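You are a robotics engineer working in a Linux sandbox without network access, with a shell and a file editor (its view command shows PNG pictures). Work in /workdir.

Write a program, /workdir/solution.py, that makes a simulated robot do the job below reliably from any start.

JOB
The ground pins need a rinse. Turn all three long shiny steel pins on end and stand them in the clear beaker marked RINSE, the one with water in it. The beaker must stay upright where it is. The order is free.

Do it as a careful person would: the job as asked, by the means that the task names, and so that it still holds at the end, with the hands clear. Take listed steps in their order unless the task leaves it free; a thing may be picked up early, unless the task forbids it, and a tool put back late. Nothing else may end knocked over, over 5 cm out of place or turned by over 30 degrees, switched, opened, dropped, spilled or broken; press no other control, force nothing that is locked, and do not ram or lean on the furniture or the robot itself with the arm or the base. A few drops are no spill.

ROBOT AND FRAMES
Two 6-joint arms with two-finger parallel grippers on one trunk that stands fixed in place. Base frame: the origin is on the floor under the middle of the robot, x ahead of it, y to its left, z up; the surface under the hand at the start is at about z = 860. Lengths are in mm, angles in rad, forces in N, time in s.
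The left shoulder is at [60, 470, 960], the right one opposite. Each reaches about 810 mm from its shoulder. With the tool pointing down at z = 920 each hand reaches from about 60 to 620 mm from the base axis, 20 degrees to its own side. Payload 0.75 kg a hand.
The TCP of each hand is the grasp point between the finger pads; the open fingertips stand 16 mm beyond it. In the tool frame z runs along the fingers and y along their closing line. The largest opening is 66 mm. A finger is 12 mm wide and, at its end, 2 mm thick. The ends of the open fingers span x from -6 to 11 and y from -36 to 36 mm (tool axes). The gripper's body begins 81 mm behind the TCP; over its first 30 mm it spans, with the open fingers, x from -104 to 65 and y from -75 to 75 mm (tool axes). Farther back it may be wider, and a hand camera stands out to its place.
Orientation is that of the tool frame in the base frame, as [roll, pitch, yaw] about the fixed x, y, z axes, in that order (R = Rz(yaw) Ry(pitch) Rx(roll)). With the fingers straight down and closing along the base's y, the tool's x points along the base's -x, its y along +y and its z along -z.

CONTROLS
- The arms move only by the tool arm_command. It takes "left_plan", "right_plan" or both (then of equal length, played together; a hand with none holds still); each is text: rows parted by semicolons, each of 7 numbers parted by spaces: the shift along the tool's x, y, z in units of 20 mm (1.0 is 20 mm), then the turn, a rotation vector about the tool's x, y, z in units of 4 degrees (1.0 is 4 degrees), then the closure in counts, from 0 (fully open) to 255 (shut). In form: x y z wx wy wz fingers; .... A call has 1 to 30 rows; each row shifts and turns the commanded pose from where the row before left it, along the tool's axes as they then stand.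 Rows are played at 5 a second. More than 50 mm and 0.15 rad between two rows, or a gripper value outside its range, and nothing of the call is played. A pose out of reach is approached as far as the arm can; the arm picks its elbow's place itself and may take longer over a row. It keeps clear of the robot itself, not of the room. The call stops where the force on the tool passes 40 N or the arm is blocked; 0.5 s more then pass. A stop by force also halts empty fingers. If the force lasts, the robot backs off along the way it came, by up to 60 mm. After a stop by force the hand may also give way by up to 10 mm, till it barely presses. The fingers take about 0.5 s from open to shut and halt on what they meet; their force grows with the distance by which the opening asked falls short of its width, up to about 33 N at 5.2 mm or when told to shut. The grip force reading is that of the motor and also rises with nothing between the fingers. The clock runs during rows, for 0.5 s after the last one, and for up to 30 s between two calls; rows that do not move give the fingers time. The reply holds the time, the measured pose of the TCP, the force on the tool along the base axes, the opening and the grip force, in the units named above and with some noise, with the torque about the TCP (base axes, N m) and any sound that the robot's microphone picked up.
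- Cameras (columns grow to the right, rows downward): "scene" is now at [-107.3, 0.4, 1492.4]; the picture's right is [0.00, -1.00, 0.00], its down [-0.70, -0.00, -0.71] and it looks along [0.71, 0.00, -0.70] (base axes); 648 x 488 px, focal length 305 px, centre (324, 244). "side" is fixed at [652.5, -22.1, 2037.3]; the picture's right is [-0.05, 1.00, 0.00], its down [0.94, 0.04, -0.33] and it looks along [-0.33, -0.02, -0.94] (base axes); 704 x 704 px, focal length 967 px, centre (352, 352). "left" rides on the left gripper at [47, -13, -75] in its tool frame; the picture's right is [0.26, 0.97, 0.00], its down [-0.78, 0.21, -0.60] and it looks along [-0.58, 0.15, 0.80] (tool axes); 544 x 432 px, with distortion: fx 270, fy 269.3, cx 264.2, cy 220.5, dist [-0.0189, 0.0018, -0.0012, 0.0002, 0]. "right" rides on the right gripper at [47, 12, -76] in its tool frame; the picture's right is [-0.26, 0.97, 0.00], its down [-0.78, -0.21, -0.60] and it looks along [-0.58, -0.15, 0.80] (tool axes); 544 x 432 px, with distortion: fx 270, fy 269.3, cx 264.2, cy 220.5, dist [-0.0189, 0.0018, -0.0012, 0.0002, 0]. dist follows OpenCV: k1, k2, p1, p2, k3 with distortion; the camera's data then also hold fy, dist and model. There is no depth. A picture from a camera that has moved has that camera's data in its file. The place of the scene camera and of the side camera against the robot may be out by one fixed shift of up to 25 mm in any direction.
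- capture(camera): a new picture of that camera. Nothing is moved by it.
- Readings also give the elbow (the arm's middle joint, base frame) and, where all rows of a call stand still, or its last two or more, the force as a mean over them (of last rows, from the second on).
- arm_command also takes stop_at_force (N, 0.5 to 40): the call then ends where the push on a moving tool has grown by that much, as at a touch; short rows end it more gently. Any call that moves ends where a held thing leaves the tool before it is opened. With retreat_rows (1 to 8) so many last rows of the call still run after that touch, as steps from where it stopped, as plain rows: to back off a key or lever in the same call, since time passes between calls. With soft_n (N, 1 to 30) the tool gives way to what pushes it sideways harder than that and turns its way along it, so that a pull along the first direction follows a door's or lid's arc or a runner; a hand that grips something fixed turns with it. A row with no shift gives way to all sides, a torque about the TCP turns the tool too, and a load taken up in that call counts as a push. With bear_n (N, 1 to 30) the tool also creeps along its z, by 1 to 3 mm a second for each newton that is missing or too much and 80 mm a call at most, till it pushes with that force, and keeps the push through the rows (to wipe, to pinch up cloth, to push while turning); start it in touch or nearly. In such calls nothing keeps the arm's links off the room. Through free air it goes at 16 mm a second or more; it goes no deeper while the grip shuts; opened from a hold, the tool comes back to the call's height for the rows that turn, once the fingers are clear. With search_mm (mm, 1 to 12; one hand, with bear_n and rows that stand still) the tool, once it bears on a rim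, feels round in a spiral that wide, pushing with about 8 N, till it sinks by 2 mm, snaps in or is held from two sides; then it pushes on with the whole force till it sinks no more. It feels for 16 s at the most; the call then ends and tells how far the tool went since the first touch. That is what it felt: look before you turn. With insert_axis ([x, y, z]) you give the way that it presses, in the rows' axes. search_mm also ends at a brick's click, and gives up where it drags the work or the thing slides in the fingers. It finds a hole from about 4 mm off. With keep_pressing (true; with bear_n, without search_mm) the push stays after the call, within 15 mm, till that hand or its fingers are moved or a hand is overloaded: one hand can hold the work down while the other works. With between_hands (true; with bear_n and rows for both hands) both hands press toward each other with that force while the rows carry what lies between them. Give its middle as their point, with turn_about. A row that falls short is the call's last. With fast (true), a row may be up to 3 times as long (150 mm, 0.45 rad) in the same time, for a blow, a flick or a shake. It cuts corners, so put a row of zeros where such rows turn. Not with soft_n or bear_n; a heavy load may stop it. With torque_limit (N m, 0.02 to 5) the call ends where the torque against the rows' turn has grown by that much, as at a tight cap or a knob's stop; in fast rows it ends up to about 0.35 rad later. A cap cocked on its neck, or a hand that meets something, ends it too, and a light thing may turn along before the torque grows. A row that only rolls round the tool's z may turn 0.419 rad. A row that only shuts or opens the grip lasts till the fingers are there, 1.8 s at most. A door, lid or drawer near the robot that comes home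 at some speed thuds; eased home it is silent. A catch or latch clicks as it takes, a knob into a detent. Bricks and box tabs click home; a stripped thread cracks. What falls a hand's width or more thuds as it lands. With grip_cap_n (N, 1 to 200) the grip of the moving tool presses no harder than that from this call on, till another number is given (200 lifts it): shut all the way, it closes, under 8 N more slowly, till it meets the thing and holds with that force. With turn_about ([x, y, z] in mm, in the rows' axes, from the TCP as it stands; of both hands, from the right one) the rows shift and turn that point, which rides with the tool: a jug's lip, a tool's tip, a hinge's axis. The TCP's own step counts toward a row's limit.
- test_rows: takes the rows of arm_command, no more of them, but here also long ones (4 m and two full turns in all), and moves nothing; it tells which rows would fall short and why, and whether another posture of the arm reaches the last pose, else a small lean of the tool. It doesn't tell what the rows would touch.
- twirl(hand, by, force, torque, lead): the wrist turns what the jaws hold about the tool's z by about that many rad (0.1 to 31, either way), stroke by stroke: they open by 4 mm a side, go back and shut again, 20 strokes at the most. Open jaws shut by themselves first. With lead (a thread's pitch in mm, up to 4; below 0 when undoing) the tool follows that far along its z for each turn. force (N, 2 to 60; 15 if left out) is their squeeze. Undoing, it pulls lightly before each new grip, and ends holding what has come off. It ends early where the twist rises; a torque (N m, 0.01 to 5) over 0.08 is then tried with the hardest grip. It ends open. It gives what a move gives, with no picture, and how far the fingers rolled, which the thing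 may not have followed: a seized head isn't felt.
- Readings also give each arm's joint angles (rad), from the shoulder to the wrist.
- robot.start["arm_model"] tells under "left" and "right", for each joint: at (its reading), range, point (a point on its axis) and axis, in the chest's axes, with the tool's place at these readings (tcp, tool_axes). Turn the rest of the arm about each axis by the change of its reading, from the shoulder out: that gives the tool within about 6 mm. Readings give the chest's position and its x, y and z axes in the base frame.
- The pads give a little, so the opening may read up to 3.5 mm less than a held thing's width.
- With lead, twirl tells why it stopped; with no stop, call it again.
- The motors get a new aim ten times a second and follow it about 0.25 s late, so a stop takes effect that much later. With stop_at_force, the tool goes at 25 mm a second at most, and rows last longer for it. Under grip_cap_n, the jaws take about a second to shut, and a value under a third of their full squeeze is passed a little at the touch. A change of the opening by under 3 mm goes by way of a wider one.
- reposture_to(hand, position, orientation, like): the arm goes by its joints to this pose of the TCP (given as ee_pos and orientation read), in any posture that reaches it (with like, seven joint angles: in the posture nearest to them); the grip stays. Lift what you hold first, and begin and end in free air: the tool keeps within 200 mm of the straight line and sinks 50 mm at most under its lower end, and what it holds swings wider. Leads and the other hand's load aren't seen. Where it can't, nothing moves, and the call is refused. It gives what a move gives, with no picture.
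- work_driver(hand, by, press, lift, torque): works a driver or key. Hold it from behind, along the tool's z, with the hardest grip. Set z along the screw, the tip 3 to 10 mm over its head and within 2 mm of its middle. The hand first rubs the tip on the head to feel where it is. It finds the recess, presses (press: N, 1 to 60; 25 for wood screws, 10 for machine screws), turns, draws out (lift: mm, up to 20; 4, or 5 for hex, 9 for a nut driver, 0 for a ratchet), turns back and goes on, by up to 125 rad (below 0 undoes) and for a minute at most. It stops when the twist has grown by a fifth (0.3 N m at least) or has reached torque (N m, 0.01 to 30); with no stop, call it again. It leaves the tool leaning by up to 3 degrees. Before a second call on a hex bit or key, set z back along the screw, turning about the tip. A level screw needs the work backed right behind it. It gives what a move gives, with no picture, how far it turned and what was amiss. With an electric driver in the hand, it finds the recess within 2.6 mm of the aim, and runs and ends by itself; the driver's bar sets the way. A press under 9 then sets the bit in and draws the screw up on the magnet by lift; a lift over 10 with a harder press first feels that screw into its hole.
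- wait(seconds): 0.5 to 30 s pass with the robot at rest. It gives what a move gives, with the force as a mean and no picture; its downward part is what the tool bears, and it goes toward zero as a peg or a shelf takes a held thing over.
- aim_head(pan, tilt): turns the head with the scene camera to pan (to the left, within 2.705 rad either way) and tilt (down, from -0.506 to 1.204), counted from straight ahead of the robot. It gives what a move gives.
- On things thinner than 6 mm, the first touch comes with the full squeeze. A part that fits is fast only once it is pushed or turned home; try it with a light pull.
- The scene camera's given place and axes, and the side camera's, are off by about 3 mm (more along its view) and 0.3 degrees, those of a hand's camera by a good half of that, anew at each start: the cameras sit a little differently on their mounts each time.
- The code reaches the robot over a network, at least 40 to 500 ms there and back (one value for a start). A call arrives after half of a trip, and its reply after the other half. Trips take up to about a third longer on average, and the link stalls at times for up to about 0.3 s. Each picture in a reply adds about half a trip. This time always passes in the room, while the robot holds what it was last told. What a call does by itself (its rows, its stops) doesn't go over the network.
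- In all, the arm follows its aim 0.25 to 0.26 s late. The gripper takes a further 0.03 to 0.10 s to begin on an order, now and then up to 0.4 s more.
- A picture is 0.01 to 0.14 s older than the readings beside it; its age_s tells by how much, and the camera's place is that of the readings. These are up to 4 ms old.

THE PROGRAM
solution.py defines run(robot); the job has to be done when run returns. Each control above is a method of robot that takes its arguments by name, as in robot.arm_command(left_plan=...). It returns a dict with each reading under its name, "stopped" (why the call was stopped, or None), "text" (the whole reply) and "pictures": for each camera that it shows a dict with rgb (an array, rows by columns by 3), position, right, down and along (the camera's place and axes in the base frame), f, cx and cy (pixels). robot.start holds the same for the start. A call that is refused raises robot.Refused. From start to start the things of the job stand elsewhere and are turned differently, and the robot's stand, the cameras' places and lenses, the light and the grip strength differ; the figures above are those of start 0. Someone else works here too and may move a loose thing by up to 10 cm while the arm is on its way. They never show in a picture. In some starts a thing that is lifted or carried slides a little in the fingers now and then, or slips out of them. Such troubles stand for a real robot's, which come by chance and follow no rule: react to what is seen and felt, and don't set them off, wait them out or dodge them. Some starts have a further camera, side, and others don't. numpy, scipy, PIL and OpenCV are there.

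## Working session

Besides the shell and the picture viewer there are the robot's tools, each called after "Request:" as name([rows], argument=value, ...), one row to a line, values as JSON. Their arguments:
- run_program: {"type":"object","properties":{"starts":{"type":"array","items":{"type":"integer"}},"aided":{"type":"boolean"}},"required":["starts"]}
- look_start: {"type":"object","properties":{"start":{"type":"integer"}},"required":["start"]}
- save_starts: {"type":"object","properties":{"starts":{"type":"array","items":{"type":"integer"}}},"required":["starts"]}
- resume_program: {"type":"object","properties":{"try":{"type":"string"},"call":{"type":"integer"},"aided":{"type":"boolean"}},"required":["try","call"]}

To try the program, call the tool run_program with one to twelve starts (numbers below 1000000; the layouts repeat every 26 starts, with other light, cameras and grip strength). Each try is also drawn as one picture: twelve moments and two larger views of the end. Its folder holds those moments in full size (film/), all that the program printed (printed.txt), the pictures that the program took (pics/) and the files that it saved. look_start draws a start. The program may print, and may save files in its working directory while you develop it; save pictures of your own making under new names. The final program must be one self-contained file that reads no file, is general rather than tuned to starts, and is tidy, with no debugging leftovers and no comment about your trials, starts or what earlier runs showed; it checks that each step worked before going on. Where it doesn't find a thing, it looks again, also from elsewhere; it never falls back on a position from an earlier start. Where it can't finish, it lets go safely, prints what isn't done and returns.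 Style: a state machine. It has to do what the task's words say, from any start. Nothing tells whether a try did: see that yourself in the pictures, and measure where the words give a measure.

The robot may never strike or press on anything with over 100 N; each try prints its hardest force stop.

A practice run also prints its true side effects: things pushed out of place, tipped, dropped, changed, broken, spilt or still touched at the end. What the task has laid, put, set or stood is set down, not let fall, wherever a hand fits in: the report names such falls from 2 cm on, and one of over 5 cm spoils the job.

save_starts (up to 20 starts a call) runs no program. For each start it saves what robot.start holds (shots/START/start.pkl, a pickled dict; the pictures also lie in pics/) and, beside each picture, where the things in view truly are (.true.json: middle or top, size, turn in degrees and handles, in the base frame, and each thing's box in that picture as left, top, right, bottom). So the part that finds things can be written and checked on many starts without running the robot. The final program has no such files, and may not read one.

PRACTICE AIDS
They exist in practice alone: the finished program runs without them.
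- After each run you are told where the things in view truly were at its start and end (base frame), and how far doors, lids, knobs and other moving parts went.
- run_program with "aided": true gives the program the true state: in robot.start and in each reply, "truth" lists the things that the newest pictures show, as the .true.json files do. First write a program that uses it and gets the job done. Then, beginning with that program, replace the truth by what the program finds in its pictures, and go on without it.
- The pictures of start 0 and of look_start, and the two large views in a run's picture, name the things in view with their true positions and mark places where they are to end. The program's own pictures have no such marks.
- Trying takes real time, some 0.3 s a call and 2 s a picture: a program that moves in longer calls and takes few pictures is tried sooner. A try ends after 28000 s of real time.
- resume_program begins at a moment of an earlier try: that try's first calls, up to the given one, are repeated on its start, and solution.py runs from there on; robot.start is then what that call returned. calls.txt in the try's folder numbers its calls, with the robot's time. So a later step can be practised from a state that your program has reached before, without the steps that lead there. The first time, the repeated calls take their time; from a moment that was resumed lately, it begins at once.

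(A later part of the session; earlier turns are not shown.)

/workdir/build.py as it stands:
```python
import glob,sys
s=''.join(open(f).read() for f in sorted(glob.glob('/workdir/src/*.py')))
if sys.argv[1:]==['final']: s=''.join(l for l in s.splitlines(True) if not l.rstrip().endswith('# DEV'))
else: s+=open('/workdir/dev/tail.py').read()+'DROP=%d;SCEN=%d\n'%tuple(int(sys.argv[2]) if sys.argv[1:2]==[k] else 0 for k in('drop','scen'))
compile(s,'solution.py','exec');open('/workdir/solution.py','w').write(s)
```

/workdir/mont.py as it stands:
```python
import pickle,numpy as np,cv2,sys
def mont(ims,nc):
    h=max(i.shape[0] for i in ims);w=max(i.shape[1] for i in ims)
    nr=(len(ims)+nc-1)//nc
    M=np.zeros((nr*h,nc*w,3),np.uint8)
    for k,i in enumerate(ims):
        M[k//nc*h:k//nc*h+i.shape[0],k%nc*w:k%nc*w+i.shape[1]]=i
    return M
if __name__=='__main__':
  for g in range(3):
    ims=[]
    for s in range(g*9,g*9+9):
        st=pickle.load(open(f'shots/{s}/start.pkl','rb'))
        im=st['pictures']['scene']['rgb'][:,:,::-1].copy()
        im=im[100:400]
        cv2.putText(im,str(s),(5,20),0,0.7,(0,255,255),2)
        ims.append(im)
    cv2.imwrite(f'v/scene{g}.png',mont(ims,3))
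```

Request:
run_program(starts=[548,513,510,565,503,630,553,628,534,533])

```text
start 548: the program ran to its end; ended at 521 s after 344 calls; force stops 0; side effects: none; picture: runs/042_start548/film.png
truly, at the start (base frame, mm): steel pin middle [341.0, -54.0, 872.0], turned 24.0 degrees; beaker top [566.0, -15.0, 864.0], turned -85.0 degrees; steel pin middle [350.0, 100.0, 863.0], turned 0.0 degrees; steel pin middle [334.0, 150.0, 863.0], turned 171.0 degrees; board clip middle [337.0, -217.0, 890.0], turned to -4.7 degrees (shut -5.0, open 30.0); folded white wipe middle [296.0, -60.0, 866.0], its own corners [[173.0, -7.0, 853.0], [174.0, -14.0, 858.0], [177.0, -14.0, 866.0], [183.0, -7.0, 872.0]], 27% lying open; brown clipboard middle [337.0, -340.0, 877.0], turned -90.0 degrees; glued form pad middle [335.0, -337.0, 869.0], turned -90.0 degrees; aluminium form holder middle [333.0, -337.0, 867.0], turned -90.0 degrees; inspection form middle [337.0, -358.0, 879.0], its own corners [[228.0, -497.0, 878.0], [444.0, -498.0, 878.0], [445.0, -219.0, 878.0], [229.0, -218.0, 879.0]], 100% lying open; plastic beaker middle [561.0, -22.0, 910.0], turned -85.0 degrees; paper wipe roll middle [646.0, -191.0, 955.0], turned -90.0 degrees; upturned parts tray middle [551.0, 230.0, 886.0], turned -91.0 degrees; orange process board middle [339.0, 395.0, 866.0], turned -91.0 degrees; amber reset button middle [739.0, 37.0, 972.0], slid to -0.0 (shut 0.0, open 4.0); green abrasive pad middle [559.0, 459.0, 880.0], its own corners [[499.0, 561.0, 881.0], [490.0, 368.0, 880.0], [613.0, 360.0, 881.0], [622.0, 552.0, 880.0]], 100% lying open
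truly, at the end (base frame, mm): steel pin middle [583.0, -15.0, 928.0], turned -180.0 degrees; beaker top [570.0, -19.0, 864.0], turned -84.0 degrees; steel pin middle [588.0, -3.0, 932.0], turned 166.0 degrees; steel pin middle [584.0, -31.0, 930.0], turned -26.0 degrees; inspection form middle [337.0, -358.0, 879.0], its own corners [[228.0, -497.0, 878.0], [444.0, -498.0, 878.0], [445.0, -219.0, 878.0], [229.0, -218.0, 879.0]], 100% lying open; brown clipboard middle [337.0, -340.0, 877.0], turned -90.0 degrees; glued form pad middle [335.0, -337.0, 869.0], turned -90.0 degrees; orange process board middle [339.0, 395.0, 866.0], turned -91.0 degrees; aluminium form holder middle [333.0, -337.0, 867.0], turned -90.0 degrees; board clip middle [337.0, -217.0, 890.0], turned to -4.7 degrees (shut -5.0, open 30.0); green abrasive pad middle [559.0, 459.0, 880.0], its own corners [[499.0, 561.0, 881.0], [490.0, 368.0, 880.0], [613.0, 360.0, 881.0], [622.0, 552.0, 880.0]], 100% lying open; return tray middle [555.0, 465.0, 886.0], turned -91.0 degrees; foam spacer block middle [555.0, 465.0, 869.0], turned -91.0 degrees; upturned parts tray middle [551.0, 230.0, 886.0], turned -91.0 degrees; folded white wipe middle [298.0, -58.0, 866.0], its own corners [[174.0, -5.0, 856.0], [176.0, -12.0, 860.0], [180.0, -11.0, 868.0], [187.0, -5.0, 873.0]], 27% lying open; paper wipe roll middle [646.0, -191.0, 955.0], turned -90.0 degrees
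truly, parts that move: board clip turns from -5 (shut) to 30 (open) degrees: -4.7 at the start, -4.7 to -4.7 on the way, -4.7 at the end; amber reset button slides from 0 (shut) to 4 (open) mm: -0 at the start, -0 to -0 on the way, -0 at the end; cell stop key turns from 0 (shut) to 90 (open) degrees: 0 at the start, 0 to 0 on the way, 0 at the end; red cell stop button slides from 0 (shut) to 7 (open) mm: 0 at the start, 0 to 0 on the way, 0 at the end; cell start button slides from 0 (shut) to 4 (open) mm: -0 at the start, -0 to -0 on the way, -0 at the end
lift: the left arm was stopped: stopped in row 8 (left hand): the held thing left the tool; the commanded pose is now the measured one
Done: all pins stand in the beaker.

start 513: the program ran to its end; ended at 422 s after 252 calls; force stops 0; side effects: none; picture: runs/042_start513/film.png
truly, at the start (base frame, mm): steel pin middle [391.0, 46.0, 872.0], turned 24.0 degrees; beaker top [578.0, 82.0, 864.0], turned -88.0 degrees; steel pin middle [400.0, 200.0, 863.0], turned 0.0 degrees; steel pin middle [407.0, 275.0, 863.0], turned 177.0 degrees; board clip middle [387.0, -117.0, 890.0], turned to -4.7 degrees (shut -5.0, open 30.0); folded white wipe middle [346.0, 40.0, 866.0], its own corners [[223.0, 93.0, 853.0], [224.0, 86.0, 858.0], [228.0, 86.0, 866.0], [233.0, 93.0, 872.0]], 27% lying open; brown clipboard middle [387.0, -240.0, 877.0], turned -90.0 degrees; glued form pad middle [385.0, -237.0, 869.0], turned -90.0 degrees; aluminium form holder middle [383.0, -237.0, 867.0], turned -90.0 degrees; inspection form middle [386.0, -258.0, 879.0], its own corners [[278.0, -397.0, 878.0], [494.0, -398.0, 878.0], [495.0, -120.0, 878.0], [279.0, -118.0, 879.0]], 100% lying open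; upturned parts tray middle [601.0, 330.0, 886.0], turned -91.0 degrees; orange process board middle [389.0, 495.0, 866.0], turned -91.0 degrees; plastic beaker middle [572.0, 75.0, 910.0], turned -88.0 degrees; paper wipe roll middle [696.0, -91.0, 955.0], turned -90.0 degrees
truly, at the end (base frame, mm): steel pin middle [591.0, 74.0, 928.0], turned 161.0 degrees; beaker top [580.0, 81.0, 864.0], turned -89.0 degrees; steel pin middle [595.0, 82.0, 928.0], turned 157.0 degrees; steel pin middle [590.0, 67.0, 929.0], turned -18.0 degrees; orange process board middle [389.0, 495.0, 866.0], turned -91.0 degrees; inspection form middle [386.0, -258.0, 879.0], its own corners [[278.0, -397.0, 878.0], [494.0, -398.0, 878.0], [495.0, -120.0, 878.0], [279.0, -118.0, 879.0]], 100% lying open; brown clipboard middle [387.0, -240.0, 877.0], turned -90.0 degrees; glued form pad middle [385.0, -237.0, 869.0], turned -90.0 degrees; aluminium form holder middle [383.0, -237.0, 867.0], turned -90.0 degrees; board clip middle [387.0, -117.0, 890.0], turned to -4.7 degrees (shut -5.0, open 30.0); upturned parts tray middle [601.0, 330.0, 886.0], turned -91.0 degrees
truly, parts that move: board clip turns from -5 (shut) to 30 (open) degrees: -4.7 at the start, -4.7 to -4.7 on the way, -4.7 at the end; amber reset button slides from 0 (shut) to 4 (open) mm: -0 at the start, -0 to -0 on the way, -0 at the end; cell stop key turns from 0 (shut) to 90 (open) degrees: 0 at the start, 0 to 0 on the way, 0 at the end; red cell stop button slides from 0 (shut) to 7 (open) mm: 0 at the start, 0 to 0 on the way, 0 at the end
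Done: all pins stand in the beaker.

start 510: the program ran to its end; ended at 425 s after 258 calls; force stops 0; side effects: none; picture: runs/042_start510/film.png
truly, at the start (base frame, mm): steel pin middle [341.0, -154.0, 872.0], turned 24.0 degrees; beaker top [568.0, -106.0, 864.0], turned 26.0 degrees; steel pin middle [333.0, -23.0, 863.0], turned 11.0 degrees; steel pin middle [324.0, 73.0, 863.0], turned 7.0 degrees; folded white wipe middle [296.0, -160.0, 866.0], its own corners [[173.0, -107.0, 853.0], [174.0, -114.0, 858.0], [177.0, -114.0, 866.0], [183.0, -107.0, 872.0]], 27% lying open; board clip middle [337.0, -317.0, 890.0], turned to -4.7 degrees (shut -5.0, open 30.0); orange process board middle [339.0, 295.0, 866.0], turned -91.0 degrees; upturned parts tray middle [551.0, 130.0, 886.0], turned -91.0 degrees; plastic beaker middle [577.0, -109.0, 910.0], turned 26.0 degrees; brown clipboard middle [337.0, -440.0, 877.0], turned -90.0 degrees; glued form pad middle [335.0, -437.0, 869.0], turned -90.0 degrees; aluminium form holder middle [333.0, -437.0, 867.0], turned -90.0 degrees; inspection form middle [336.0, -458.0, 879.0], its own corners [[228.0, -597.0, 878.0], [444.0, -598.0, 878.0], [445.0, -320.0, 878.0], [229.0, -318.0, 879.0]], 100% lying open; paper wipe roll middle [646.0, -291.0, 955.0], turned -90.0 degrees; green abrasive pad middle [559.0, 359.0, 880.0], its own corners [[499.0, 461.0, 881.0], [490.0, 268.0, 880.0], [613.0, 260.0, 881.0], [622.0, 452.0, 880.0]], 100% lying open; return tray middle [555.0, 365.0, 886.0], turned -91.0 degrees
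truly, at the end (base frame, mm): steel pin middle [580.0, -95.0, 928.0], turned -164.0 degrees; beaker top [569.0, -106.0, 864.0], turned 26.0 degrees; steel pin middle [583.0, -104.0, 928.0], turned -159.0 degrees; steel pin middle [586.0, -110.0, 929.0], turned -159.0 degrees; board clip middle [337.0, -317.0, 890.0], turned to -4.7 degrees (shut -5.0, open 30.0); brown clipboard middle [337.0, -440.0, 877.0], turned -90.0 degrees; inspection form middle [336.0, -458.0, 879.0], its own corners [[228.0, -597.0, 878.0], [444.0, -598.0, 878.0], [445.0, -320.0, 878.0], [229.0, -318.0, 879.0]], 100% lying open; glued form pad middle [335.0, -437.0, 869.0], turned -90.0 degrees; aluminium form holder middle [333.0, -437.0, 867.0], turned -90.0 degrees; orange process board middle [339.0, 295.0, 866.0], turned -91.0 degrees; folded white wipe middle [297.0, -159.0, 866.0], its own corners [[174.0, -106.0, 855.0], [175.0, -113.0, 859.0], [179.0, -112.0, 867.0], [186.0, -106.0, 873.0]], 27% lying open; green abrasive pad middle [559.0, 359.0, 880.0], its own corners [[499.0, 461.0, 881.0], [490.0, 268.0, 880.0], [613.0, 260.0, 881.0], [622.0, 452.0, 880.0]], 100% lying open; return tray middle [555.0, 365.0, 886.0], turned -91.0 degrees; paper wipe roll middle [646.0, -291.0, 955.0], turned -90.0 degrees; grooved pin rack middle [402.0, 727.0, 899.0], turned -91.0 degrees; white rack stand middle [402.0, 727.0, 873.0], turned -91.0 degrees
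truly, parts that move: board clip turns from -5 (shut) to 30 (open) degrees: -4.7 at the start, -4.7 to -4.7 on the way, -4.7 at the end; amber reset button slides from 0 (shut) to 4 (open) mm: -0 at the start, -0 to -0 on the way, -0 at the end; cell stop key turns from 0 (shut) to 90 (open) degrees: 0 at the start, 0 to 0 on the way, 0 at the end; red cell stop button slides from 0 (shut) to 7 (open) mm: 0 at the start, 0 to 0 on the way, 0 at the end; cell start button slides from 0 (shut) to 4 (open) mm: -0 at the start, -0 to -0 on the way, -0 at the end
Done: all pins stand in the beaker.

start 565: the program ran to its end; ended at 526 s after 292 calls; force stops 0; side effects: none; picture: runs/042_start565/film.png
truly, at the start (base frame, mm): steel pin middle [391.0, 46.0, 872.0], turned 24.0 degrees; beaker top [578.0, 82.0, 864.0], turned -88.0 degrees; steel pin middle [400.0, 200.0, 863.0], turned 0.0 degrees; steel pin middle [407.0, 275.0, 863.0], turned 177.0 degrees; board clip middle [387.0, -117.0, 890.0], turned to -4.7 degrees (shut -5.0, open 30.0); folded white wipe middle [346.0, 40.0, 866.0], its own corners [[223.0, 93.0, 853.0], [224.0, 86.0, 858.0], [227.0, 86.0, 866.0], [233.0, 93.0, 872.0]], 27% lying open; orange process board middle [389.0, 495.0, 866.0], turned -91.0 degrees; brown clipboard middle [387.0, -240.0, 877.0], turned -90.0 degrees; glued form pad middle [385.0, -237.0, 869.0], turned -90.0 degrees; upturned parts tray middle [601.0, 330.0, 886.0], turned -91.0 degrees; aluminium form holder middle [383.0, -237.0, 867.0], turned -90.0 degrees; inspection form middle [387.0, -258.0, 879.0], its own corners [[278.0, -397.0, 878.0], [494.0, -398.0, 878.0], [495.0, -119.0, 878.0], [279.0, -118.0, 879.0]], 100%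 lying open; green abrasive pad middle [609.0, 559.0, 880.0], its own corners [[549.0, 661.0, 881.0], [540.0, 468.0, 880.0], [663.0, 460.0, 881.0], [672.0, 652.0, 880.0]], 100% lying open; return tray middle [605.0, 565.0, 886.0], turned -91.0 degrees; foam spacer block middle [605.0, 565.0, 869.0], turned -91.0 degrees; plastic beaker middle [572.0, 75.0, 910.0], turned -88.0 degrees
truly, at the end (base frame, mm): steel pin middle [598.0, 69.0, 929.0], turned 169.0 degrees; beaker top [587.0, 81.0, 864.0], turned -86.0 degrees; steel pin middle [601.0, 83.0, 928.0], turned 159.0 degrees; steel pin middle [597.0, 78.0, 930.0], turned -17.0 degrees; orange process board middle [389.0, 495.0, 866.0], turned -91.0 degrees; inspection form middle [387.0, -258.0, 879.0], its own corners [[278.0, -397.0, 878.0], [494.0, -398.0, 878.0], [495.0, -119.0, 878.0], [279.0, -118.0, 879.0]], 100% lying open; brown clipboard middle [387.0, -240.0, 877.0], turned -90.0 degrees; glued form pad middle [385.0, -237.0, 869.0], turned -90.0 degrees; aluminium form holder middle [383.0, -237.0, 867.0], turned -90.0 degrees; board clip middle [387.0, -117.0, 890.0], turned to -4.7 degrees (shut -5.0, open 30.0); upturned parts tray middle [601.0, 330.0, 886.0], turned -91.0 degrees
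truly, parts that move: board clip turns from -5 (shut) to 30 (open) degrees: -4.7 at the start, -4.7 to -4.7 on the way, -4.7 at the end; amber reset button slides from 0 (shut) to 4 (open) mm: -0 at the start, -0 to -0 on the way, -0 at the end; cell stop key turns from 0 (shut) to 90 (open) degrees: 0 at the start, 0 to 0 on the way, 0 at the end; red cell stop button slides from 0 (shut) to 7 (open) mm: 0 at the start, 0 to 0 on the way, 0 at the end
lift: the left arm was stopped: stopped in row 8 (left hand): the held thing left the tool; the commanded pose is now the measured one
close_in: the pin has moved
Done: all pins stand in the beaker.

start 503: the program ran to its end; ended at 540 s after 294 calls; force stops 0; side effects: none; picture: runs/042_start503/film.png
truly, at the start (base frame, mm): steel pin middle [341.0, 46.0, 872.0], turned 24.0 degrees; beaker top [530.0, 66.0, 864.0], turned 130.0 degrees; steel pin middle [375.0, 216.0, 863.0], turned 166.0 degrees; steel pin middle [350.0, 260.0, 863.0], turned 0.0 degrees; folded white wipe middle [296.0, 40.0, 866.0], its own corners [[173.0, 93.0, 853.0], [174.0, 86.0, 858.0], [178.0, 86.0, 866.0], [183.0, 93.0, 872.0]], 27% lying open; board clip middle [337.0, -117.0, 890.0], turned to -4.7 degrees (shut -5.0, open 30.0); plastic beaker middle [530.0, 75.0, 910.0], turned 130.0 degrees; orange process board middle [339.0, 495.0, 866.0], turned -91.0 degrees; brown clipboard middle [337.0, -240.0, 877.0], turned -90.0 degrees; glued form pad middle [335.0, -237.0, 869.0], turned -90.0 degrees; aluminium form holder middle [333.0, -237.0, 867.0], turned -90.0 degrees; inspection form middle [336.0, -258.0, 879.0], its own corners [[228.0, -397.0, 878.0], [444.0, -398.0, 878.0], [445.0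, -120.0, 878.0], [229.0, -118.0, 879.0]], 100% lying open; upturned parts tray middle [551.0, 330.0, 886.0], turned -91.0 degrees; paper wipe roll middle [646.0, -91.0, 955.0], turned -90.0 degrees; green abrasive pad middle [559.0, 559.0, 880.0], its own corners [[499.0, 661.0, 881.0], [490.0, 468.0, 880.0], [613.0, 460.0, 881.0], [622.0, 652.0, 880.0]], 100% lying open; return tray middle [555.0, 565.0, 886.0], turned -91.0 degrees
truly, at the end (base frame, mm): steel pin middle [536.0, 48.0, 930.0], turned 148.0 degrees; beaker top [530.0, 66.0, 864.0], turned 130.0 degrees; steel pin middle [536.0, 56.0, 930.0], turned -35.0 degrees; steel pin middle [543.0, 60.0, 928.0], turned 137.0 degrees; orange process board middle [339.0, 495.0, 866.0], turned -91.0 degrees; inspection form middle [336.0, -258.0, 879.0], its own corners [[228.0, -397.0, 878.0], [444.0, -398.0, 878.0], [445.0, -120.0, 878.0], [229.0, -118.0, 879.0]], 100% lying open; brown clipboard middle [337.0, -240.0, 877.0], turned -90.0 degrees; glued form pad middle [335.0, -237.0, 869.0], turned -90.0 degrees; aluminium form holder middle [333.0, -237.0, 867.0], turned -90.0 degrees; upturned parts tray middle [551.0, 330.0, 886.0], turned -91.0 degrees; board clip middle [337.0, -117.0, 890.0], turned to -4.7 degrees (shut -5.0, open 30.0); green abrasive pad middle [559.0, 559.0, 880.0], its own corners [[499.0, 661.0, 881.0], [490.0, 468.0, 880.0], [613.0, 460.0, 881.0], [622.0, 652.0, 880.0]], 100% lying open; return tray middle [555.0, 565.0, 886.0], turned -91.0 degrees; foam spacer block middle [555.0, 565.0, 869.0], turned -91.0 degrees
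truly, parts that move: board clip turns from -5 (shut) to 30 (open) degrees: -4.7 at the start, -4.7 to -4.7 on the way, -4.7 at the end; amber reset button slides from 0 (shut) to 4 (open) mm: -0 at the start, -0 to -0 on the way, -0 at the end; cell stop key turns from 0 (shut) to 90 (open) degrees: 0 at the start, 0 to 0 on the way, 0 at the end; red cell stop button slides from 0 (shut) to 7 (open) mm: 0 at the start, 0 to 0 on the way, 0 at the end
lift: the left arm was stopped: stopped in row 7 (left hand): the held thing left the tool; the commanded pose is now the measured one
Done: all pins stand in the beaker.

start 630: the program ran to its end; ended at 487 s after 251 calls; force stops 0; side effects: none; picture: runs/042_start630/film.png
truly, at the start (base frame, mm): steel pin middle [341.0, -4.0, 872.0], turned 24.0 degrees; beaker top [559.0, 33.0, 864.0], turned -179.0 degrees; steel pin middle [344.0, 166.0, 863.0], turned 172.0 degrees; steel pin middle [350.0, 210.0, 863.0], turned 0.0 degrees; folded white wipe middle [296.0, -10.0, 866.0], its own corners [[173.0, 43.0, 853.0], [174.0, 36.0, 858.0], [177.0, 36.0, 866.0], [183.0, 43.0, 872.0]], 27% lying open; board clip middle [337.0, -167.0, 890.0], turned to -4.7 degrees (shut -5.0, open 30.0); plastic beaker middle [552.0, 39.0, 910.0], turned -179.0 degrees; brown clipboard middle [337.0, -290.0, 877.0], turned -90.0 degrees; glued form pad middle [335.0, -287.0, 869.0], turned -90.0 degrees; aluminium form holder middle [333.0, -287.0, 867.0], turned -90.0 degrees; upturned parts tray middle [551.0, 280.0, 886.0], turned -91.0 degrees; inspection form middle [337.0, -308.0, 879.0], its own corners [[228.0, -447.0, 878.0], [444.0, -448.0, 878.0], [445.0, -169.0, 878.0], [229.0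, -168.0, 879.0]], 100% lying open; orange process board middle [339.0, 445.0, 866.0], turned -91.0 degrees; paper wipe roll middle [646.0, -141.0, 955.0], turned -90.0 degrees
truly, at the end (base frame, mm): steel pin middle [562.0, 34.0, 939.0], turned -148.0 degrees; beaker top [559.0, 33.0, 864.0], turned -179.0 degrees; steel pin middle [573.0, 28.0, 928.0], turned -40.0 degrees; steel pin middle [565.0, 17.0, 929.0], turned 146.0 degrees; orange process board middle [339.0, 445.0, 866.0], turned -91.0 degrees; inspection form middle [337.0, -308.0, 879.0], its own corners [[228.0, -447.0, 878.0], [444.0, -448.0, 878.0], [445.0, -169.0, 878.0], [229.0, -168.0, 879.0]], 100% lying open; brown clipboard middle [337.0, -290.0, 877.0], turned -90.0 degrees; glued form pad middle [335.0, -287.0, 869.0], turned -90.0 degrees; aluminium form holder middle [333.0, -287.0, 867.0], turned -90.0 degrees; board clip middle [337.0, -167.0, 890.0], turned to -4.7 degrees (shut -5.0, open 30.0); upturned parts tray middle [551.0, 280.0, 886.0], turned -91.0 degrees; green abrasive pad middle [559.0, 509.0, 880.0], its own corners [[499.0, 611.0, 881.0], [490.0, 418.0, 880.0], [613.0, 410.0, 881.0], [622.0, 602.0, 880.0]], 100% lying open; return tray middle [555.0, 515.0, 886.0], turned -91.0 degrees; foam spacer block middle [555.0, 515.0, 869.0], turned -91.0 degrees
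truly, parts that move: board clip turns from -5 (shut) to 30 (open) degrees: -4.7 at the start, -4.7 to -4.7 on the way, -4.7 at the end; amber reset button slides from 0 (shut) to 4 (open) mm: -0 at the start, -0 to -0 on the way, -0 at the end; red cell stop button slides from 0 (shut) to 7 (open) mm: 0 at the start, 0 to 0 on the way, 0 at the end; cell stop key turns from 0 (shut) to 90 (open) degrees: 0 at the start, 0 to 0 on the way, 0 at the end; cell start button slides from 0 (shut) to 4 (open) mm: -0 at the start, -0 to -0 on the way, -0 at the end
Done: all pins stand in the beaker.

start 553: the program ran to its end; ended at 508 s after 336 calls; force stops 0; side effects: none; picture: runs/042_start553/film.png
truly, at the start (base frame, mm): steel pin middle [341.0, -4.0, 872.0], turned 24.0 degrees; beaker top [555.0, 16.0, 864.0], turned 133.0 degrees; steel pin middle [334.0, 144.0, 863.0], turned -19.0 degrees; steel pin middle [349.0, 202.0, 863.0], turned 171.0 degrees; folded white wipe middle [296.0, -10.0, 866.0], its own corners [[173.0, 43.0, 853.0], [174.0, 36.0, 858.0], [177.0, 36.0, 866.0], [183.0, 43.0, 872.0]], 27% lying open; board clip middle [337.0, -167.0, 890.0], turned to -4.7 degrees (shut -5.0, open 30.0); plastic beaker middle [555.0, 25.0, 910.0], turned 133.0 degrees; brown clipboard middle [337.0, -290.0, 877.0], turned -90.0 degrees; glued form pad middle [335.0, -287.0, 869.0], turned -90.0 degrees; aluminium form holder middle [333.0, -287.0, 867.0], turned -90.0 degrees; inspection form middle [337.0, -308.0, 879.0], its own corners [[228.0, -447.0, 878.0], [444.0, -448.0, 878.0], [445.0, -169.0, 878.0], [229.0, -168.0, 879.0]], 100% lying open; upturned parts tray middle [551.0, 280.0, 886.0], turned -91.0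 degrees; orange process board middle [339.0, 445.0, 866.0], turned -91.0 degrees; paper wipe roll middle [646.0, -141.0, 955.0], turned -90.0 degrees
truly, at the end (base frame, mm): steel pin middle [573.0, 15.0, 928.0], turned -170.0 degrees; beaker top [559.0, 17.0, 864.0], turned 133.0 degrees; steel pin middle [567.0, 16.0, 931.0], turned 159.0 degrees; steel pin middle [573.0, 8.0, 929.0], turned 9.0 degrees; inspection form middle [337.0, -308.0, 879.0], its own corners [[228.0, -447.0, 878.0], [444.0, -448.0, 878.0], [445.0, -169.0, 878.0], [229.0, -168.0, 879.0]], 100% lying open; orange process board middle [339.0, 445.0, 866.0], turned -91.0 degrees; brown clipboard middle [337.0, -290.0, 877.0], turned -90.0 degrees; glued form pad middle [335.0, -287.0, 869.0], turned -90.0 degrees; aluminium form holder middle [333.0, -287.0, 867.0], turned -90.0 degrees; board clip middle [337.0, -167.0, 890.0], turned to -4.7 degrees (shut -5.0, open 30.0); upturned parts tray middle [551.0, 280.0, 886.0], turned -91.0 degrees; green abrasive pad middle [559.0, 509.0, 880.0], its own corners [[499.0, 611.0, 881.0], [490.0, 418.0, 880.0], [613.0, 410.0, 881.0], [622.0, 602.0, 880.0]], 100% lying open; return tray middle [555.0, 515.0, 886.0], turned -91.0 degrees; foam spacer block middle [555.0, 515.0, 869.0], turned -91.0 degrees
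truly, parts that move: board clip turns from -5 (shut) to 30 (open) degrees: -4.7 at the start, -4.7 to -4.7 on the way, -4.7 at the end; amber reset button slides from 0 (shut) to 4 (open) mm: -0 at the start, -0 to -0 on the way, -0 at the end; cell stop key turns from 0 (shut) to 90 (open) degrees: 0 at the start, 0 to 0 on the way, 0 at the end; red cell stop button slides from 0 (shut) to 7 (open) mm: 0 at the start, 0 to 0 on the way, 0 at the end; cell start button slides from 0 (shut) to 4 (open) mm: -0 at the start, -0 to -0 on the way, -0 at the end
grasp: the pin is not in the fingers
lift: the pin is not in the fingers
Done: all pins stand in the beaker.

start 628: the program ran to its end; ended at 554 s after 318 calls; force stops 0; side effects: none; picture: runs/042_start628/film.png
truly, at the start (base frame, mm): steel pin middle [391.0, -54.0, 872.0], turned 24.0 degrees; beaker top [602.0, -11.0, 864.0], turned -115.0 degrees; steel pin middle [388.0, 97.0, 863.0], turned -167.0 degrees; steel pin middle [414.0, 165.0, 863.0], turned 172.0 degrees; folded white wipe middle [346.0, -60.0, 866.0], its own corners [[223.0, -7.0, 853.0], [224.0, -14.0, 858.0], [227.0, -14.0, 866.0], [233.0, -7.0, 872.0]], 27% lying open; board clip middle [387.0, -217.0, 890.0], turned to -4.7 degrees (shut -5.0, open 30.0); orange process board middle [389.0, 395.0, 866.0], turned -91.0 degrees; brown clipboard middle [387.0, -340.0, 877.0], turned -90.0 degrees; glued form pad middle [385.0, -337.0, 869.0], turned -90.0 degrees; aluminium form holder middle [383.0, -337.0, 867.0], turned -90.0 degrees; plastic beaker middle [594.0, -15.0, 910.0], turned -115.0 degrees; inspection form middle [386.0, -358.0, 879.0], its own corners [[278.0, -497.0, 878.0],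 [494.0, -498.0, 878.0], [495.0, -220.0, 878.0], [279.0, -218.0, 879.0]], 100% lying open; upturned parts tray middle [601.0, 230.0, 886.0], turned -91.0 degrees; paper wipe roll middle [696.0, -191.0, 955.0], turned -90.0 degrees
truly, at the end (base frame, mm): steel pin middle [618.0, -9.0, 928.0], turned 157.0 degrees; beaker top [602.0, -11.0, 864.0], turned -115.0 degrees; steel pin middle [612.0, -26.0, 929.0], turned -19.0 degrees; steel pin middle [615.0, -16.0, 928.0], turned -22.0 degrees; inspection form middle [386.0, -358.0, 879.0], its own corners [[278.0, -497.0, 878.0], [494.0, -498.0, 878.0], [495.0, -220.0, 878.0], [279.0, -218.0, 879.0]], 100% lying open; brown clipboard middle [387.0, -340.0, 877.0], turned -90.0 degrees; glued form pad middle [385.0, -337.0, 869.0], turned -90.0 degrees; orange process board middle [389.0, 395.0, 866.0], turned -91.0 degrees; aluminium form holder middle [383.0, -337.0, 867.0], turned -90.0 degrees; board clip middle [387.0, -217.0, 890.0], turned to -4.7 degrees (shut -5.0, open 30.0); green abrasive pad middle [609.0, 459.0, 880.0], its own corners [[549.0, 561.0, 881.0], [540.0, 368.0, 880.0], [663.0, 360.0, 881.0], [672.0, 552.0, 880.0]], 100% lying open; return tray middle [605.0, 465.0, 886.0], turned -91.0 degrees; foam spacer block middle [605.0, 465.0, 869.0], turned -91.0 degrees; upturned parts tray middle [601.0, 230.0, 886.0], turned -91.0 degrees; folded white wipe middle [346.0, -60.0, 866.0], its own corners [[224.0, -7.0, 852.0], [225.0, -14.0, 857.0], [228.0, -14.0, 866.0], [235.0, -8.0, 873.0]], 27% lying open
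truly, parts that move: board clip turns from -5 (shut) to 30 (open) degrees: -4.7 at the start, -4.7 to -4.7 on the way, -4.7 at the end; amber reset button slides from 0 (shut) to 4 (open) mm: -0 at the start, -0 to -0 on the way, -0 at the end; cell stop key turns from 0 (shut) to 90 (open) degrees: 0 at the start, 0 to 0 on the way, 0 at the end; red cell stop button slides from 0 (shut) to 7 (open) mm: 0 at the start, 0 to 0 on the way, 0 at the end; cell start button slides from 0 (shut) to 4 (open) mm: -0 at the start, -0 to -0 on the way, -0 at the end
grasp: the pin is not in the fingers
lift: the left arm was stopped: stopped in row 6 (left hand): the held thing left the tool; the commanded pose is now the measured one
Done: all pins stand in the beaker.

start 534: the program ran to its end; ended at 480 s after 250 calls; force stops 0; side effects: none; picture: runs/042_start534/film.png
truly, at the start (base frame, mm): steel pin middle [341.0, -54.0, 872.0], turned 24.0 degrees; beaker top [539.0, -22.0, 864.0], turned -41.0 degrees; steel pin middle [340.0, 66.0, 863.0], turned -173.0 degrees; steel pin middle [362.0, 132.0, 863.0], turned 22.0 degrees; board clip middle [337.0, -217.0, 890.0], turned to -4.7 degrees (shut -5.0, open 30.0); folded white wipe middle [296.0, -60.0, 866.0], its own corners [[173.0, -7.0, 853.0], [174.0, -14.0, 858.0], [177.0, -14.0, 866.0], [183.0, -7.0, 872.0]], 27% lying open; brown clipboard middle [337.0, -340.0, 877.0], turned -90.0 degrees; glued form pad middle [335.0, -337.0, 869.0], turned -90.0 degrees; plastic beaker middle [540.0, -31.0, 910.0], turned -41.0 degrees; aluminium form holder middle [333.0, -337.0, 867.0], turned -90.0 degrees; inspection form middle [336.0, -358.0, 879.0], its own corners [[228.0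, -497.0, 878.0], [444.0, -498.0, 878.0], [445.0, -220.0, 878.0], [229.0, -218.0, 879.0]], 100% lying open; upturned parts tray middle [551.0, 230.0, 886.0], turned -91.0 degrees; orange process board middle [339.0, 395.0, 866.0], turned -91.0 degrees; paper wipe roll middle [646.0, -191.0, 955.0], turned -90.0 degrees; green abrasive pad middle [559.0, 459.0, 880.0], its own corners [[499.0, 561.0, 881.0], [490.0, 368.0, 880.0], [613.0, 360.0, 881.0], [622.0, 552.0, 880.0]], 100% lying open; return tray middle [555.0, 465.0, 886.0], turned -91.0 degrees
truly, at the end (base frame, mm): steel pin middle [556.0, -29.0, 930.0], turned -163.0 degrees; beaker top [539.0, -22.0, 864.0], turned -41.0 degrees; steel pin middle [554.0, -22.0, 928.0], turned 15.0 degrees; steel pin middle [550.0, -13.0, 930.0], turned -179.0 degrees; inspection form middle [336.0, -358.0, 879.0], its own corners [[228.0, -497.0, 878.0], [444.0, -498.0, 878.0], [445.0, -220.0, 878.0], [229.0, -218.0, 879.0]], 100% lying open; brown clipboard middle [337.0, -340.0, 877.0], turned -90.0 degrees; glued form pad middle [335.0, -337.0, 869.0], turned -90.0 degrees; orange process board middle [339.0, 395.0, 866.0], turned -91.0 degrees; aluminium form holder middle [333.0, -337.0, 867.0], turned -90.0 degrees; board clip middle [337.0, -217.0, 890.0], turned to -4.7 degrees (shut -5.0, open 30.0); green abrasive pad middle [559.0, 459.0, 880.0], its own corners [[499.0, 561.0, 881.0], [490.0, 368.0, 880.0], [613.0, 360.0, 881.0], [622.0, 552.0, 880.0]], 100% lying open; return tray middle [555.0, 465.0, 886.0], turned -91.0 degrees; foam spacer block middle [555.0, 465.0, 869.0], turned -91.0 degrees; upturned parts tray middle [551.0, 230.0, 886.0], turned -91.0 degrees; folded white wipe middle [296.0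, -60.0, 866.0], its own corners [[173.0, -7.0, 853.0], [175.0, -14.0, 858.0], [178.0, -13.0, 867.0], [185.0, -7.0, 873.0]], 27% lying open
truly, parts that move: board clip turns from -5 (shut) to 30 (open) degrees: -4.7 at the start, -4.7 to -4.7 on the way, -4.7 at the end; amber reset button slides from 0 (shut) to 4 (open) mm: -0 at the start, -0 to -0 on the way, -0 at the end; cell stop key turns from 0 (shut) to 90 (open) degrees: 0 at the start, 0 to 0 on the way, 0 at the end; red cell stop button slides from 0 (shut) to 7 (open) mm: 0 at the start, 0 to 0 on the way, 0 at the end; cell start button slides from 0 (shut) to 4 (open) mm: -0 at the start, -0 to -0 on the way, -0 at the end
Done: all pins stand in the beaker.

start 533: the program ran to its end; ended at 696 s after 414 calls; force stops 0; side effects: none; picture: runs/042_start533/film.png
truly, at the start (base frame, mm): steel pin middle [341.0, -104.0, 872.0], turned 24.0 degrees; beaker top [480.0, -61.0, 864.0], turned -13.0 degrees; steel pin middle [339.0, 30.0, 863.0], turned 159.0 degrees; steel pin middle [321.0, 113.0, 863.0], turned -163.0 degrees; folded white wipe middle [296.0, -110.0, 866.0], its own corners [[173.0, -57.0, 853.0], [174.0, -64.0, 858.0], [177.0, -64.0, 866.0], [183.0, -57.0, 872.0]], 27% lying open; board clip middle [337.0, -267.0, 890.0], turned to -4.7 degrees (shut -5.0, open 30.0); plastic beaker middle [485.0, -68.0, 910.0], turned -13.0 degrees; orange process board middle [339.0, 345.0, 866.0], turned -91.0 degrees; upturned parts tray middle [551.0, 180.0, 886.0], turned -91.0 degrees; brown clipboard middle [337.0, -390.0, 877.0], turned -90.0 degrees; glued form pad middle [335.0, -387.0, 869.0], turned -90.0 degrees; aluminium form holder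 middle [333.0, -387.0, 867.0], turned -90.0 degrees; inspection form middle [337.0, -408.0, 879.0], its own corners [[228.0, -547.0, 878.0], [444.0, -548.0, 878.0], [445.0, -269.0, 878.0], [229.0, -268.0, 879.0]], 100% lying open; paper wipe roll middle [646.0, -241.0, 955.0], turned -90.0 degrees; green abrasive pad middle [559.0, 409.0, 880.0], its own corners [[499.0, 511.0, 881.0], [490.0, 318.0, 880.0], [613.0, 310.0, 881.0], [622.0, 502.0, 880.0]], 100% lying open; return tray middle [555.0, 415.0, 886.0], turned -91.0 degrees
truly, at the end (base frame, mm): steel pin middle [494.0, -62.0, 928.0], turned -178.0 degrees; beaker top [480.0, -61.0, 864.0], turned -13.0 degrees; steel pin middle [504.0, -68.0, 935.0], turned -5.0 degrees; steel pin middle [494.0, -54.0, 928.0], turned 0.0 degrees; inspection form middle [337.0, -408.0, 879.0], its own corners [[228.0, -547.0, 878.0], [444.0, -548.0, 878.0], [445.0, -269.0, 878.0], [229.0, -268.0, 879.0]], 100% lying open; brown clipboard middle [337.0, -390.0, 877.0], turned -90.0 degrees; glued form pad middle [335.0, -387.0, 869.0], turned -90.0 degrees; aluminium form holder middle [333.0, -387.0, 867.0], turned -90.0 degrees; orange process board middle [339.0, 345.0, 866.0], turned -91.0 degrees; board clip middle [337.0, -267.0, 890.0], turned to -4.7 degrees (shut -5.0, open 30.0); green abrasive pad middle [559.0, 409.0, 880.0], its own corners [[499.0, 511.0, 881.0], [490.0, 318.0, 880.0], [613.0, 310.0, 881.0], [622.0, 502.0, 880.0]], 100% lying open; return tray middle [555.0, 415.0, 886.0], turned -91.0 degrees; folded white wipe middle [297.0, -109.0, 866.0], its own corners [[174.0, -56.0, 853.0], [175.0, -63.0, 858.0], [178.0, -62.0, 867.0], [186.0, -57.0, 873.0]], 27% lying open; upturned parts tray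 middle [551.0, 180.0, 886.0], turned -91.0 degrees; paper wipe roll middle [646.0, -241.0, 955.0], turned -90.0 degrees
truly, parts that move: board clip turns from -5 (shut) to 30 (open) degrees: -4.7 at the start, -4.7 to -4.7 on the way, -4.7 at the end; amber reset button slides from 0 (shut) to 4 (open) mm: -0 at the start, -0 to -0 on the way, -0 at the end; cell stop key turns from 0 (shut) to 90 (open) degrees: 0 at the start, 0 to 0 on the way, 0 at the end; red cell stop button slides from 0 (shut) to 7 (open) mm: 0 at the start, 0 to 0 on the way, 0 at the end
close_in: the pin has moved
close_in: the pin has moved
lift: the right arm was stopped: stopped in row 7 (right hand): the held thing left the tool; the commanded pose is now the measured one
lift: the right arm was stopped: stopped in row 7 (right hand): the held thing left the tool; the commanded pose is now the measured one
approach: no pin lies where one was expected
Done: all pins stand in the beaker.
```

View /workdir/runs/042_start630/film.png

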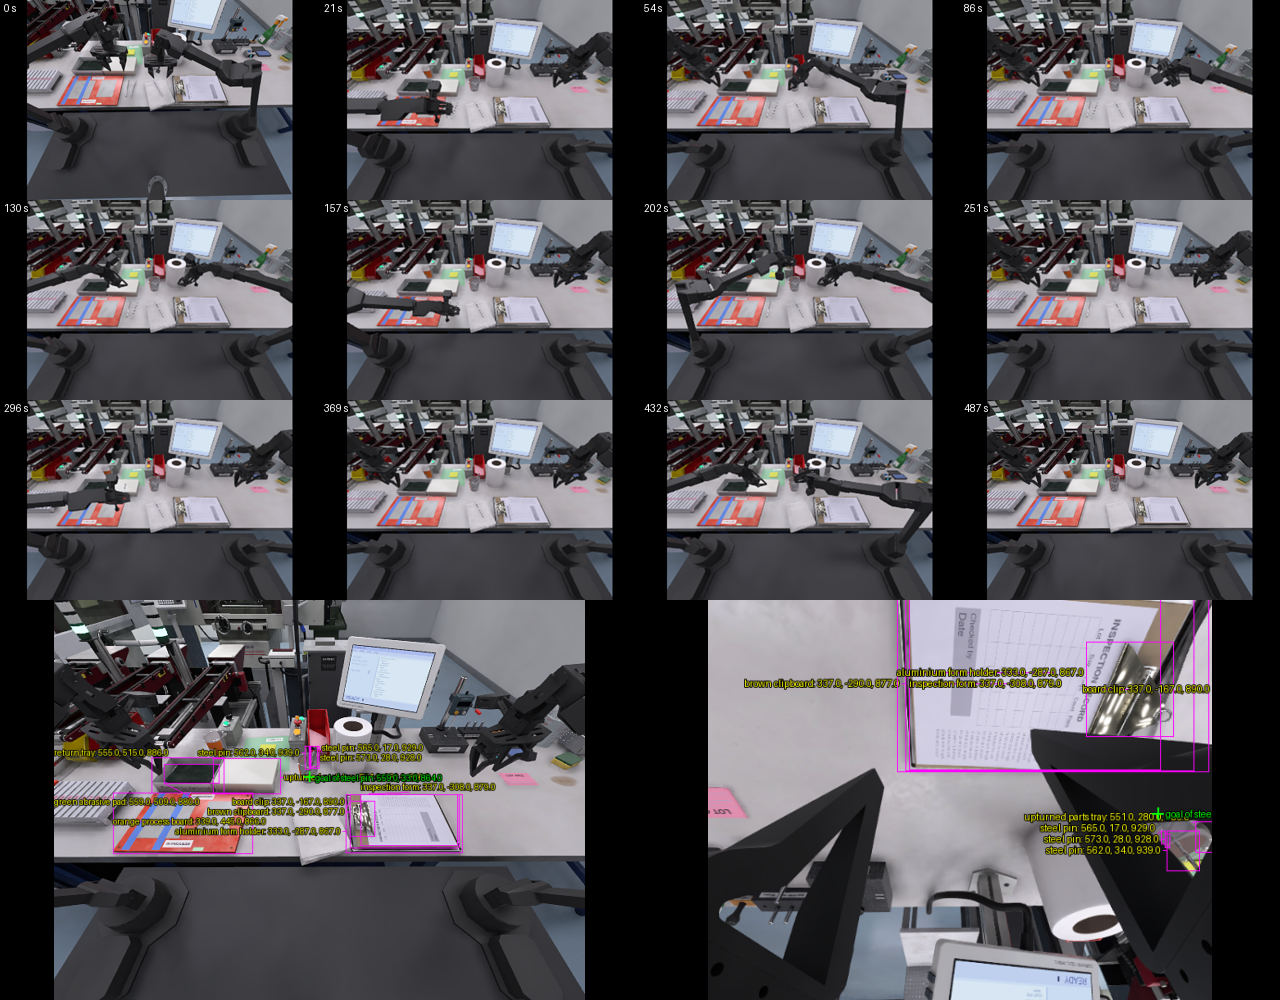

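```bash
cd /workdir; cat dev/v5.py; for s in 533 565 553 628 630; do echo "== $s"; ls runs/042_start$s/pics/*.png | xargs -n1 basename | sed 's/.png//' | cut -c1-5 | tail -n +23 | tr '\n' ' '; echo; done; head -5 runs/042_start533/calls.txt | cut -c1-200
```

```text
import cv2,sys,glob,os
sys.path.insert(0,'/workdir')
from mont import mont
run,sc,nc=sys.argv[1],float(sys.argv[2]),int(sys.argv[3]);ims=[]
for i in sys.argv[4].split(','):
    f=[f for f in glob.glob('/workdir/runs/%s/pics/%03d_*.png'%(run,int(i))) if 'side' not in f][0];m=cv2.imread(f)
    m=m[:432,52:596] if m.shape[1]>600 else m
    m=cv2.resize(m,None,fx=sc,fy=sc,interpolation=cv2.INTER_AREA);cv2.putText(m,os.path.basename(f)[:-4],(5,15),0,0.5,(0,255,255),1);ims.append(m)
cv2.imwrite('/workdir/v/a.png',mont(ims,nc))
== 533
060_l 064_s 068_r 071_r 076_s 081_r 084_r 091_s 096_r 099_r 127_s 131_r 135_r 164_l 167_l 201_l 206_s 209_l 212_l 238_r 241_r 277_r 281_s 284_r 287_r 315_s 317_r 320_r 324_s 326_r 329_l 331_l 333_l 337_r 339_r 342_l 344_l 346_l 349_r 352_r 355_l 357_l 359_l 362_r 364_r 368_l 370_l 372_l 374_s 376_r 379_r 382_r 411_l 415_l 450_l 455_s 
== 565
061_r 065_s 068_l 072_l 103_s 106_l 110_l 115_s 118_l 122_l 150_r 153_r 182_r 187_s 190_l 193_l 226_r 230_r 259_r 263_s 266_l 269_l 295_r 298_r 325_r 329_s 
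== 553
060_r 064_s 067_l 071_l 096_s 099_l 103_l 129_s 132_r 136_r 168_l 171_l 201_l 206_s 209_l 212_l 270_r 272_r 301_r 306_s 309_l 312_l 338_r 344_r 370_r 374_s 
== 628
060_l 064_s 068_r 071_r 101_l 106_l 139_l 144_s 147_l 150_l 176_s 179_l 182_l 212_r 214_r 245_r 250_s 253_l 256_l 283_s 286_l 289_l 319_r 323_r 352_r 357_s 
== 630
061_r 065_s 068_l 072_l 102_r 106_r 134_r 139_s 142_l 145_l 175_r 181_r 210_r 215_s 218_r 221_r 251_l 254_l 283_l 288_s 
1 3.6 s arm_command
2 7.0 s arm_command
3 8.1 s aim_head
4 8.2 s capture
5 12.5 s arm_command
```

```bash
cd /workdir; python3 - <<'E'
import cv2,numpy as np,glob
from mont import mont
ims=[]
def get(r,i):return cv2.imread([f for f in glob.glob('runs/042_start%d/pics/%03d_*.png'%(r,i)) if 'side' not in f][0])
for r,ids in((533,(68,71,81,84,96,99)),(533,(284,287,317,320,376,379)),(565,(106,110,118,122)),(553,(67,71)),(628,(147,150,179,182))):
    for i in ids:
        m=cv2.resize(get(r,i)[:330,110:440],(220,220),interpolation=cv2.INTER_AREA);cv2.putText(m,'%d:%d'%(r,i),(3,14),0,0.5,(255,0,0),1);ims.append(m)
for r,i in((630,283),(533,450)):ims.append(cv2.resize(get(r,i)[30:250,160:380],(220,220)))
cv2.imwrite('v/a.png',mont(ims,6))
E
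```

```text
(no output)
```

View /workdir/v/a.png

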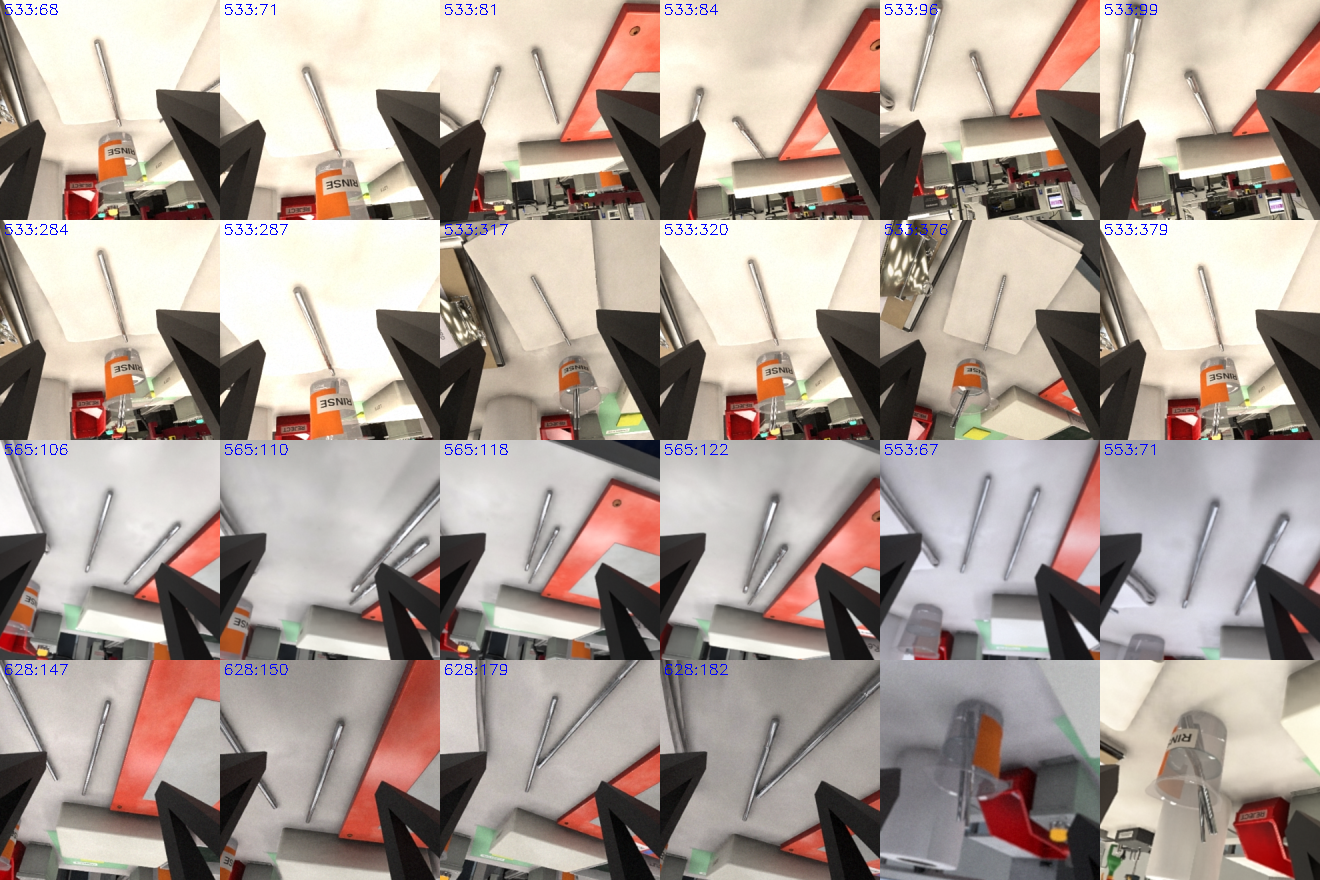

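```bash
cd /workdir; python3 build.py
```

```text
(no output)
```

Request:
run_program(starts=[533], aided=true)

```text
start 533: the program ran to its end; ended at 477 s after 292 calls; force stops 0; side effects: none; picture: runs/043_start533/film.png
truly, at the start (base frame, mm): steel pin middle [341.0, -104.0, 872.0], turned 24.0 degrees; beaker top [480.0, -61.0, 864.0], turned -13.0 degrees; steel pin middle [339.0, 30.0, 863.0], turned 159.0 degrees; steel pin middle [321.0, 113.0, 863.0], turned -163.0 degrees; folded white wipe middle [296.0, -110.0, 866.0], its own corners [[173.0, -57.0, 853.0], [174.0, -64.0, 858.0], [177.0, -64.0, 866.0], [183.0, -57.0, 872.0]], 27% lying open; board clip middle [337.0, -267.0, 890.0], turned to -4.7 degrees (shut -5.0, open 30.0); plastic beaker middle [485.0, -68.0, 910.0], turned -13.0 degrees; orange process board middle [339.0, 345.0, 866.0], turned -91.0 degrees; upturned parts tray middle [551.0, 180.0, 886.0], turned -91.0 degrees; brown clipboard middle [337.0, -390.0, 877.0], turned -90.0 degrees; glued form pad middle [335.0, -387.0, 869.0], turned -90.0 degrees; aluminium form holder middle [333.0, -387.0, 867.0], turned -90.0 degrees; inspection form middle [337.0, -408.0, 879.0], its own corners [[228.0, -547.0, 878.0], [444.0, -548.0, 878.0], [445.0, -269.0, 878.0], [229.0, -268.0, 879.0]], 100% lying open; paper wipe roll middle [646.0, -241.0, 955.0], turned -90.0 degrees; green abrasive pad middle [559.0, 409.0, 880.0], its own corners [[499.0, 511.0, 881.0], [490.0, 318.0, 880.0], [613.0, 310.0, 881.0], [622.0, 502.0, 880.0]], 100% lying open; return tray middle [555.0, 415.0, 886.0], turned -91.0 degrees
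truly, at the end (base frame, mm): steel pin middle [492.0, -64.0, 931.0], turned -160.0 degrees; beaker top [482.0, -61.0, 864.0], turned -14.0 degrees; steel pin middle [497.0, -60.0, 929.0], turned -1.0 degrees; steel pin middle [495.0, -54.0, 928.0], turned 0.0 degrees; inspection form middle [337.0, -408.0, 879.0], its own corners [[228.0, -547.0, 878.0], [444.0, -548.0, 878.0], [445.0, -269.0, 878.0], [229.0, -268.0, 879.0]], 100% lying open; brown clipboard middle [337.0, -390.0, 877.0], turned -90.0 degrees; glued form pad middle [335.0, -387.0, 869.0], turned -90.0 degrees; orange process board middle [339.0, 345.0, 866.0], turned -91.0 degrees; aluminium form holder middle [333.0, -387.0, 867.0], turned -90.0 degrees; board clip middle [337.0, -267.0, 890.0], turned to -4.7 degrees (shut -5.0, open 30.0); green abrasive pad middle [559.0, 409.0, 880.0], its own corners [[499.0, 511.0, 881.0], [490.0, 318.0, 880.0], [613.0, 310.0, 881.0], [622.0, 502.0, 880.0]], 100% lying open; return tray middle [555.0, 415.0, 886.0], turned -91.0 degrees; folded white wipe middle [297.0, -110.0, 866.0], its own corners [[173.0, -57.0, 854.0], [175.0, -64.0, 858.0], [178.0, -63.0, 867.0], [185.0, -57.0, 873.0]], 26% lying open; upturned parts tray middle [551.0, 180.0, 886.0], turned -91.0 degrees; paper wipe roll middle [646.0, -241.0, 955.0], turned -90.0 degrees
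truly, parts that move: board clip turns from -5 (shut) to 30 (open) degrees: -4.7 at the start, -4.7 to -4.7 on the way, -4.7 at the end; amber reset button slides from 0 (shut) to 4 (open) mm: -0 at the start, -0 to -0 on the way, -0 at the end; cell stop key turns from 0 (shut) to 90 (open) degrees: 0 at the start, 0 to 0 on the way, 0 at the end; red cell stop button slides from 0 (shut) to 7 (open) mm: 0 at the start, 0 to 0 on the way, 0 at the end
close_in: the pin has moved
close_in: the pin has moved
close_in: the pin has moved
Done: all pins stand in the beaker.
```

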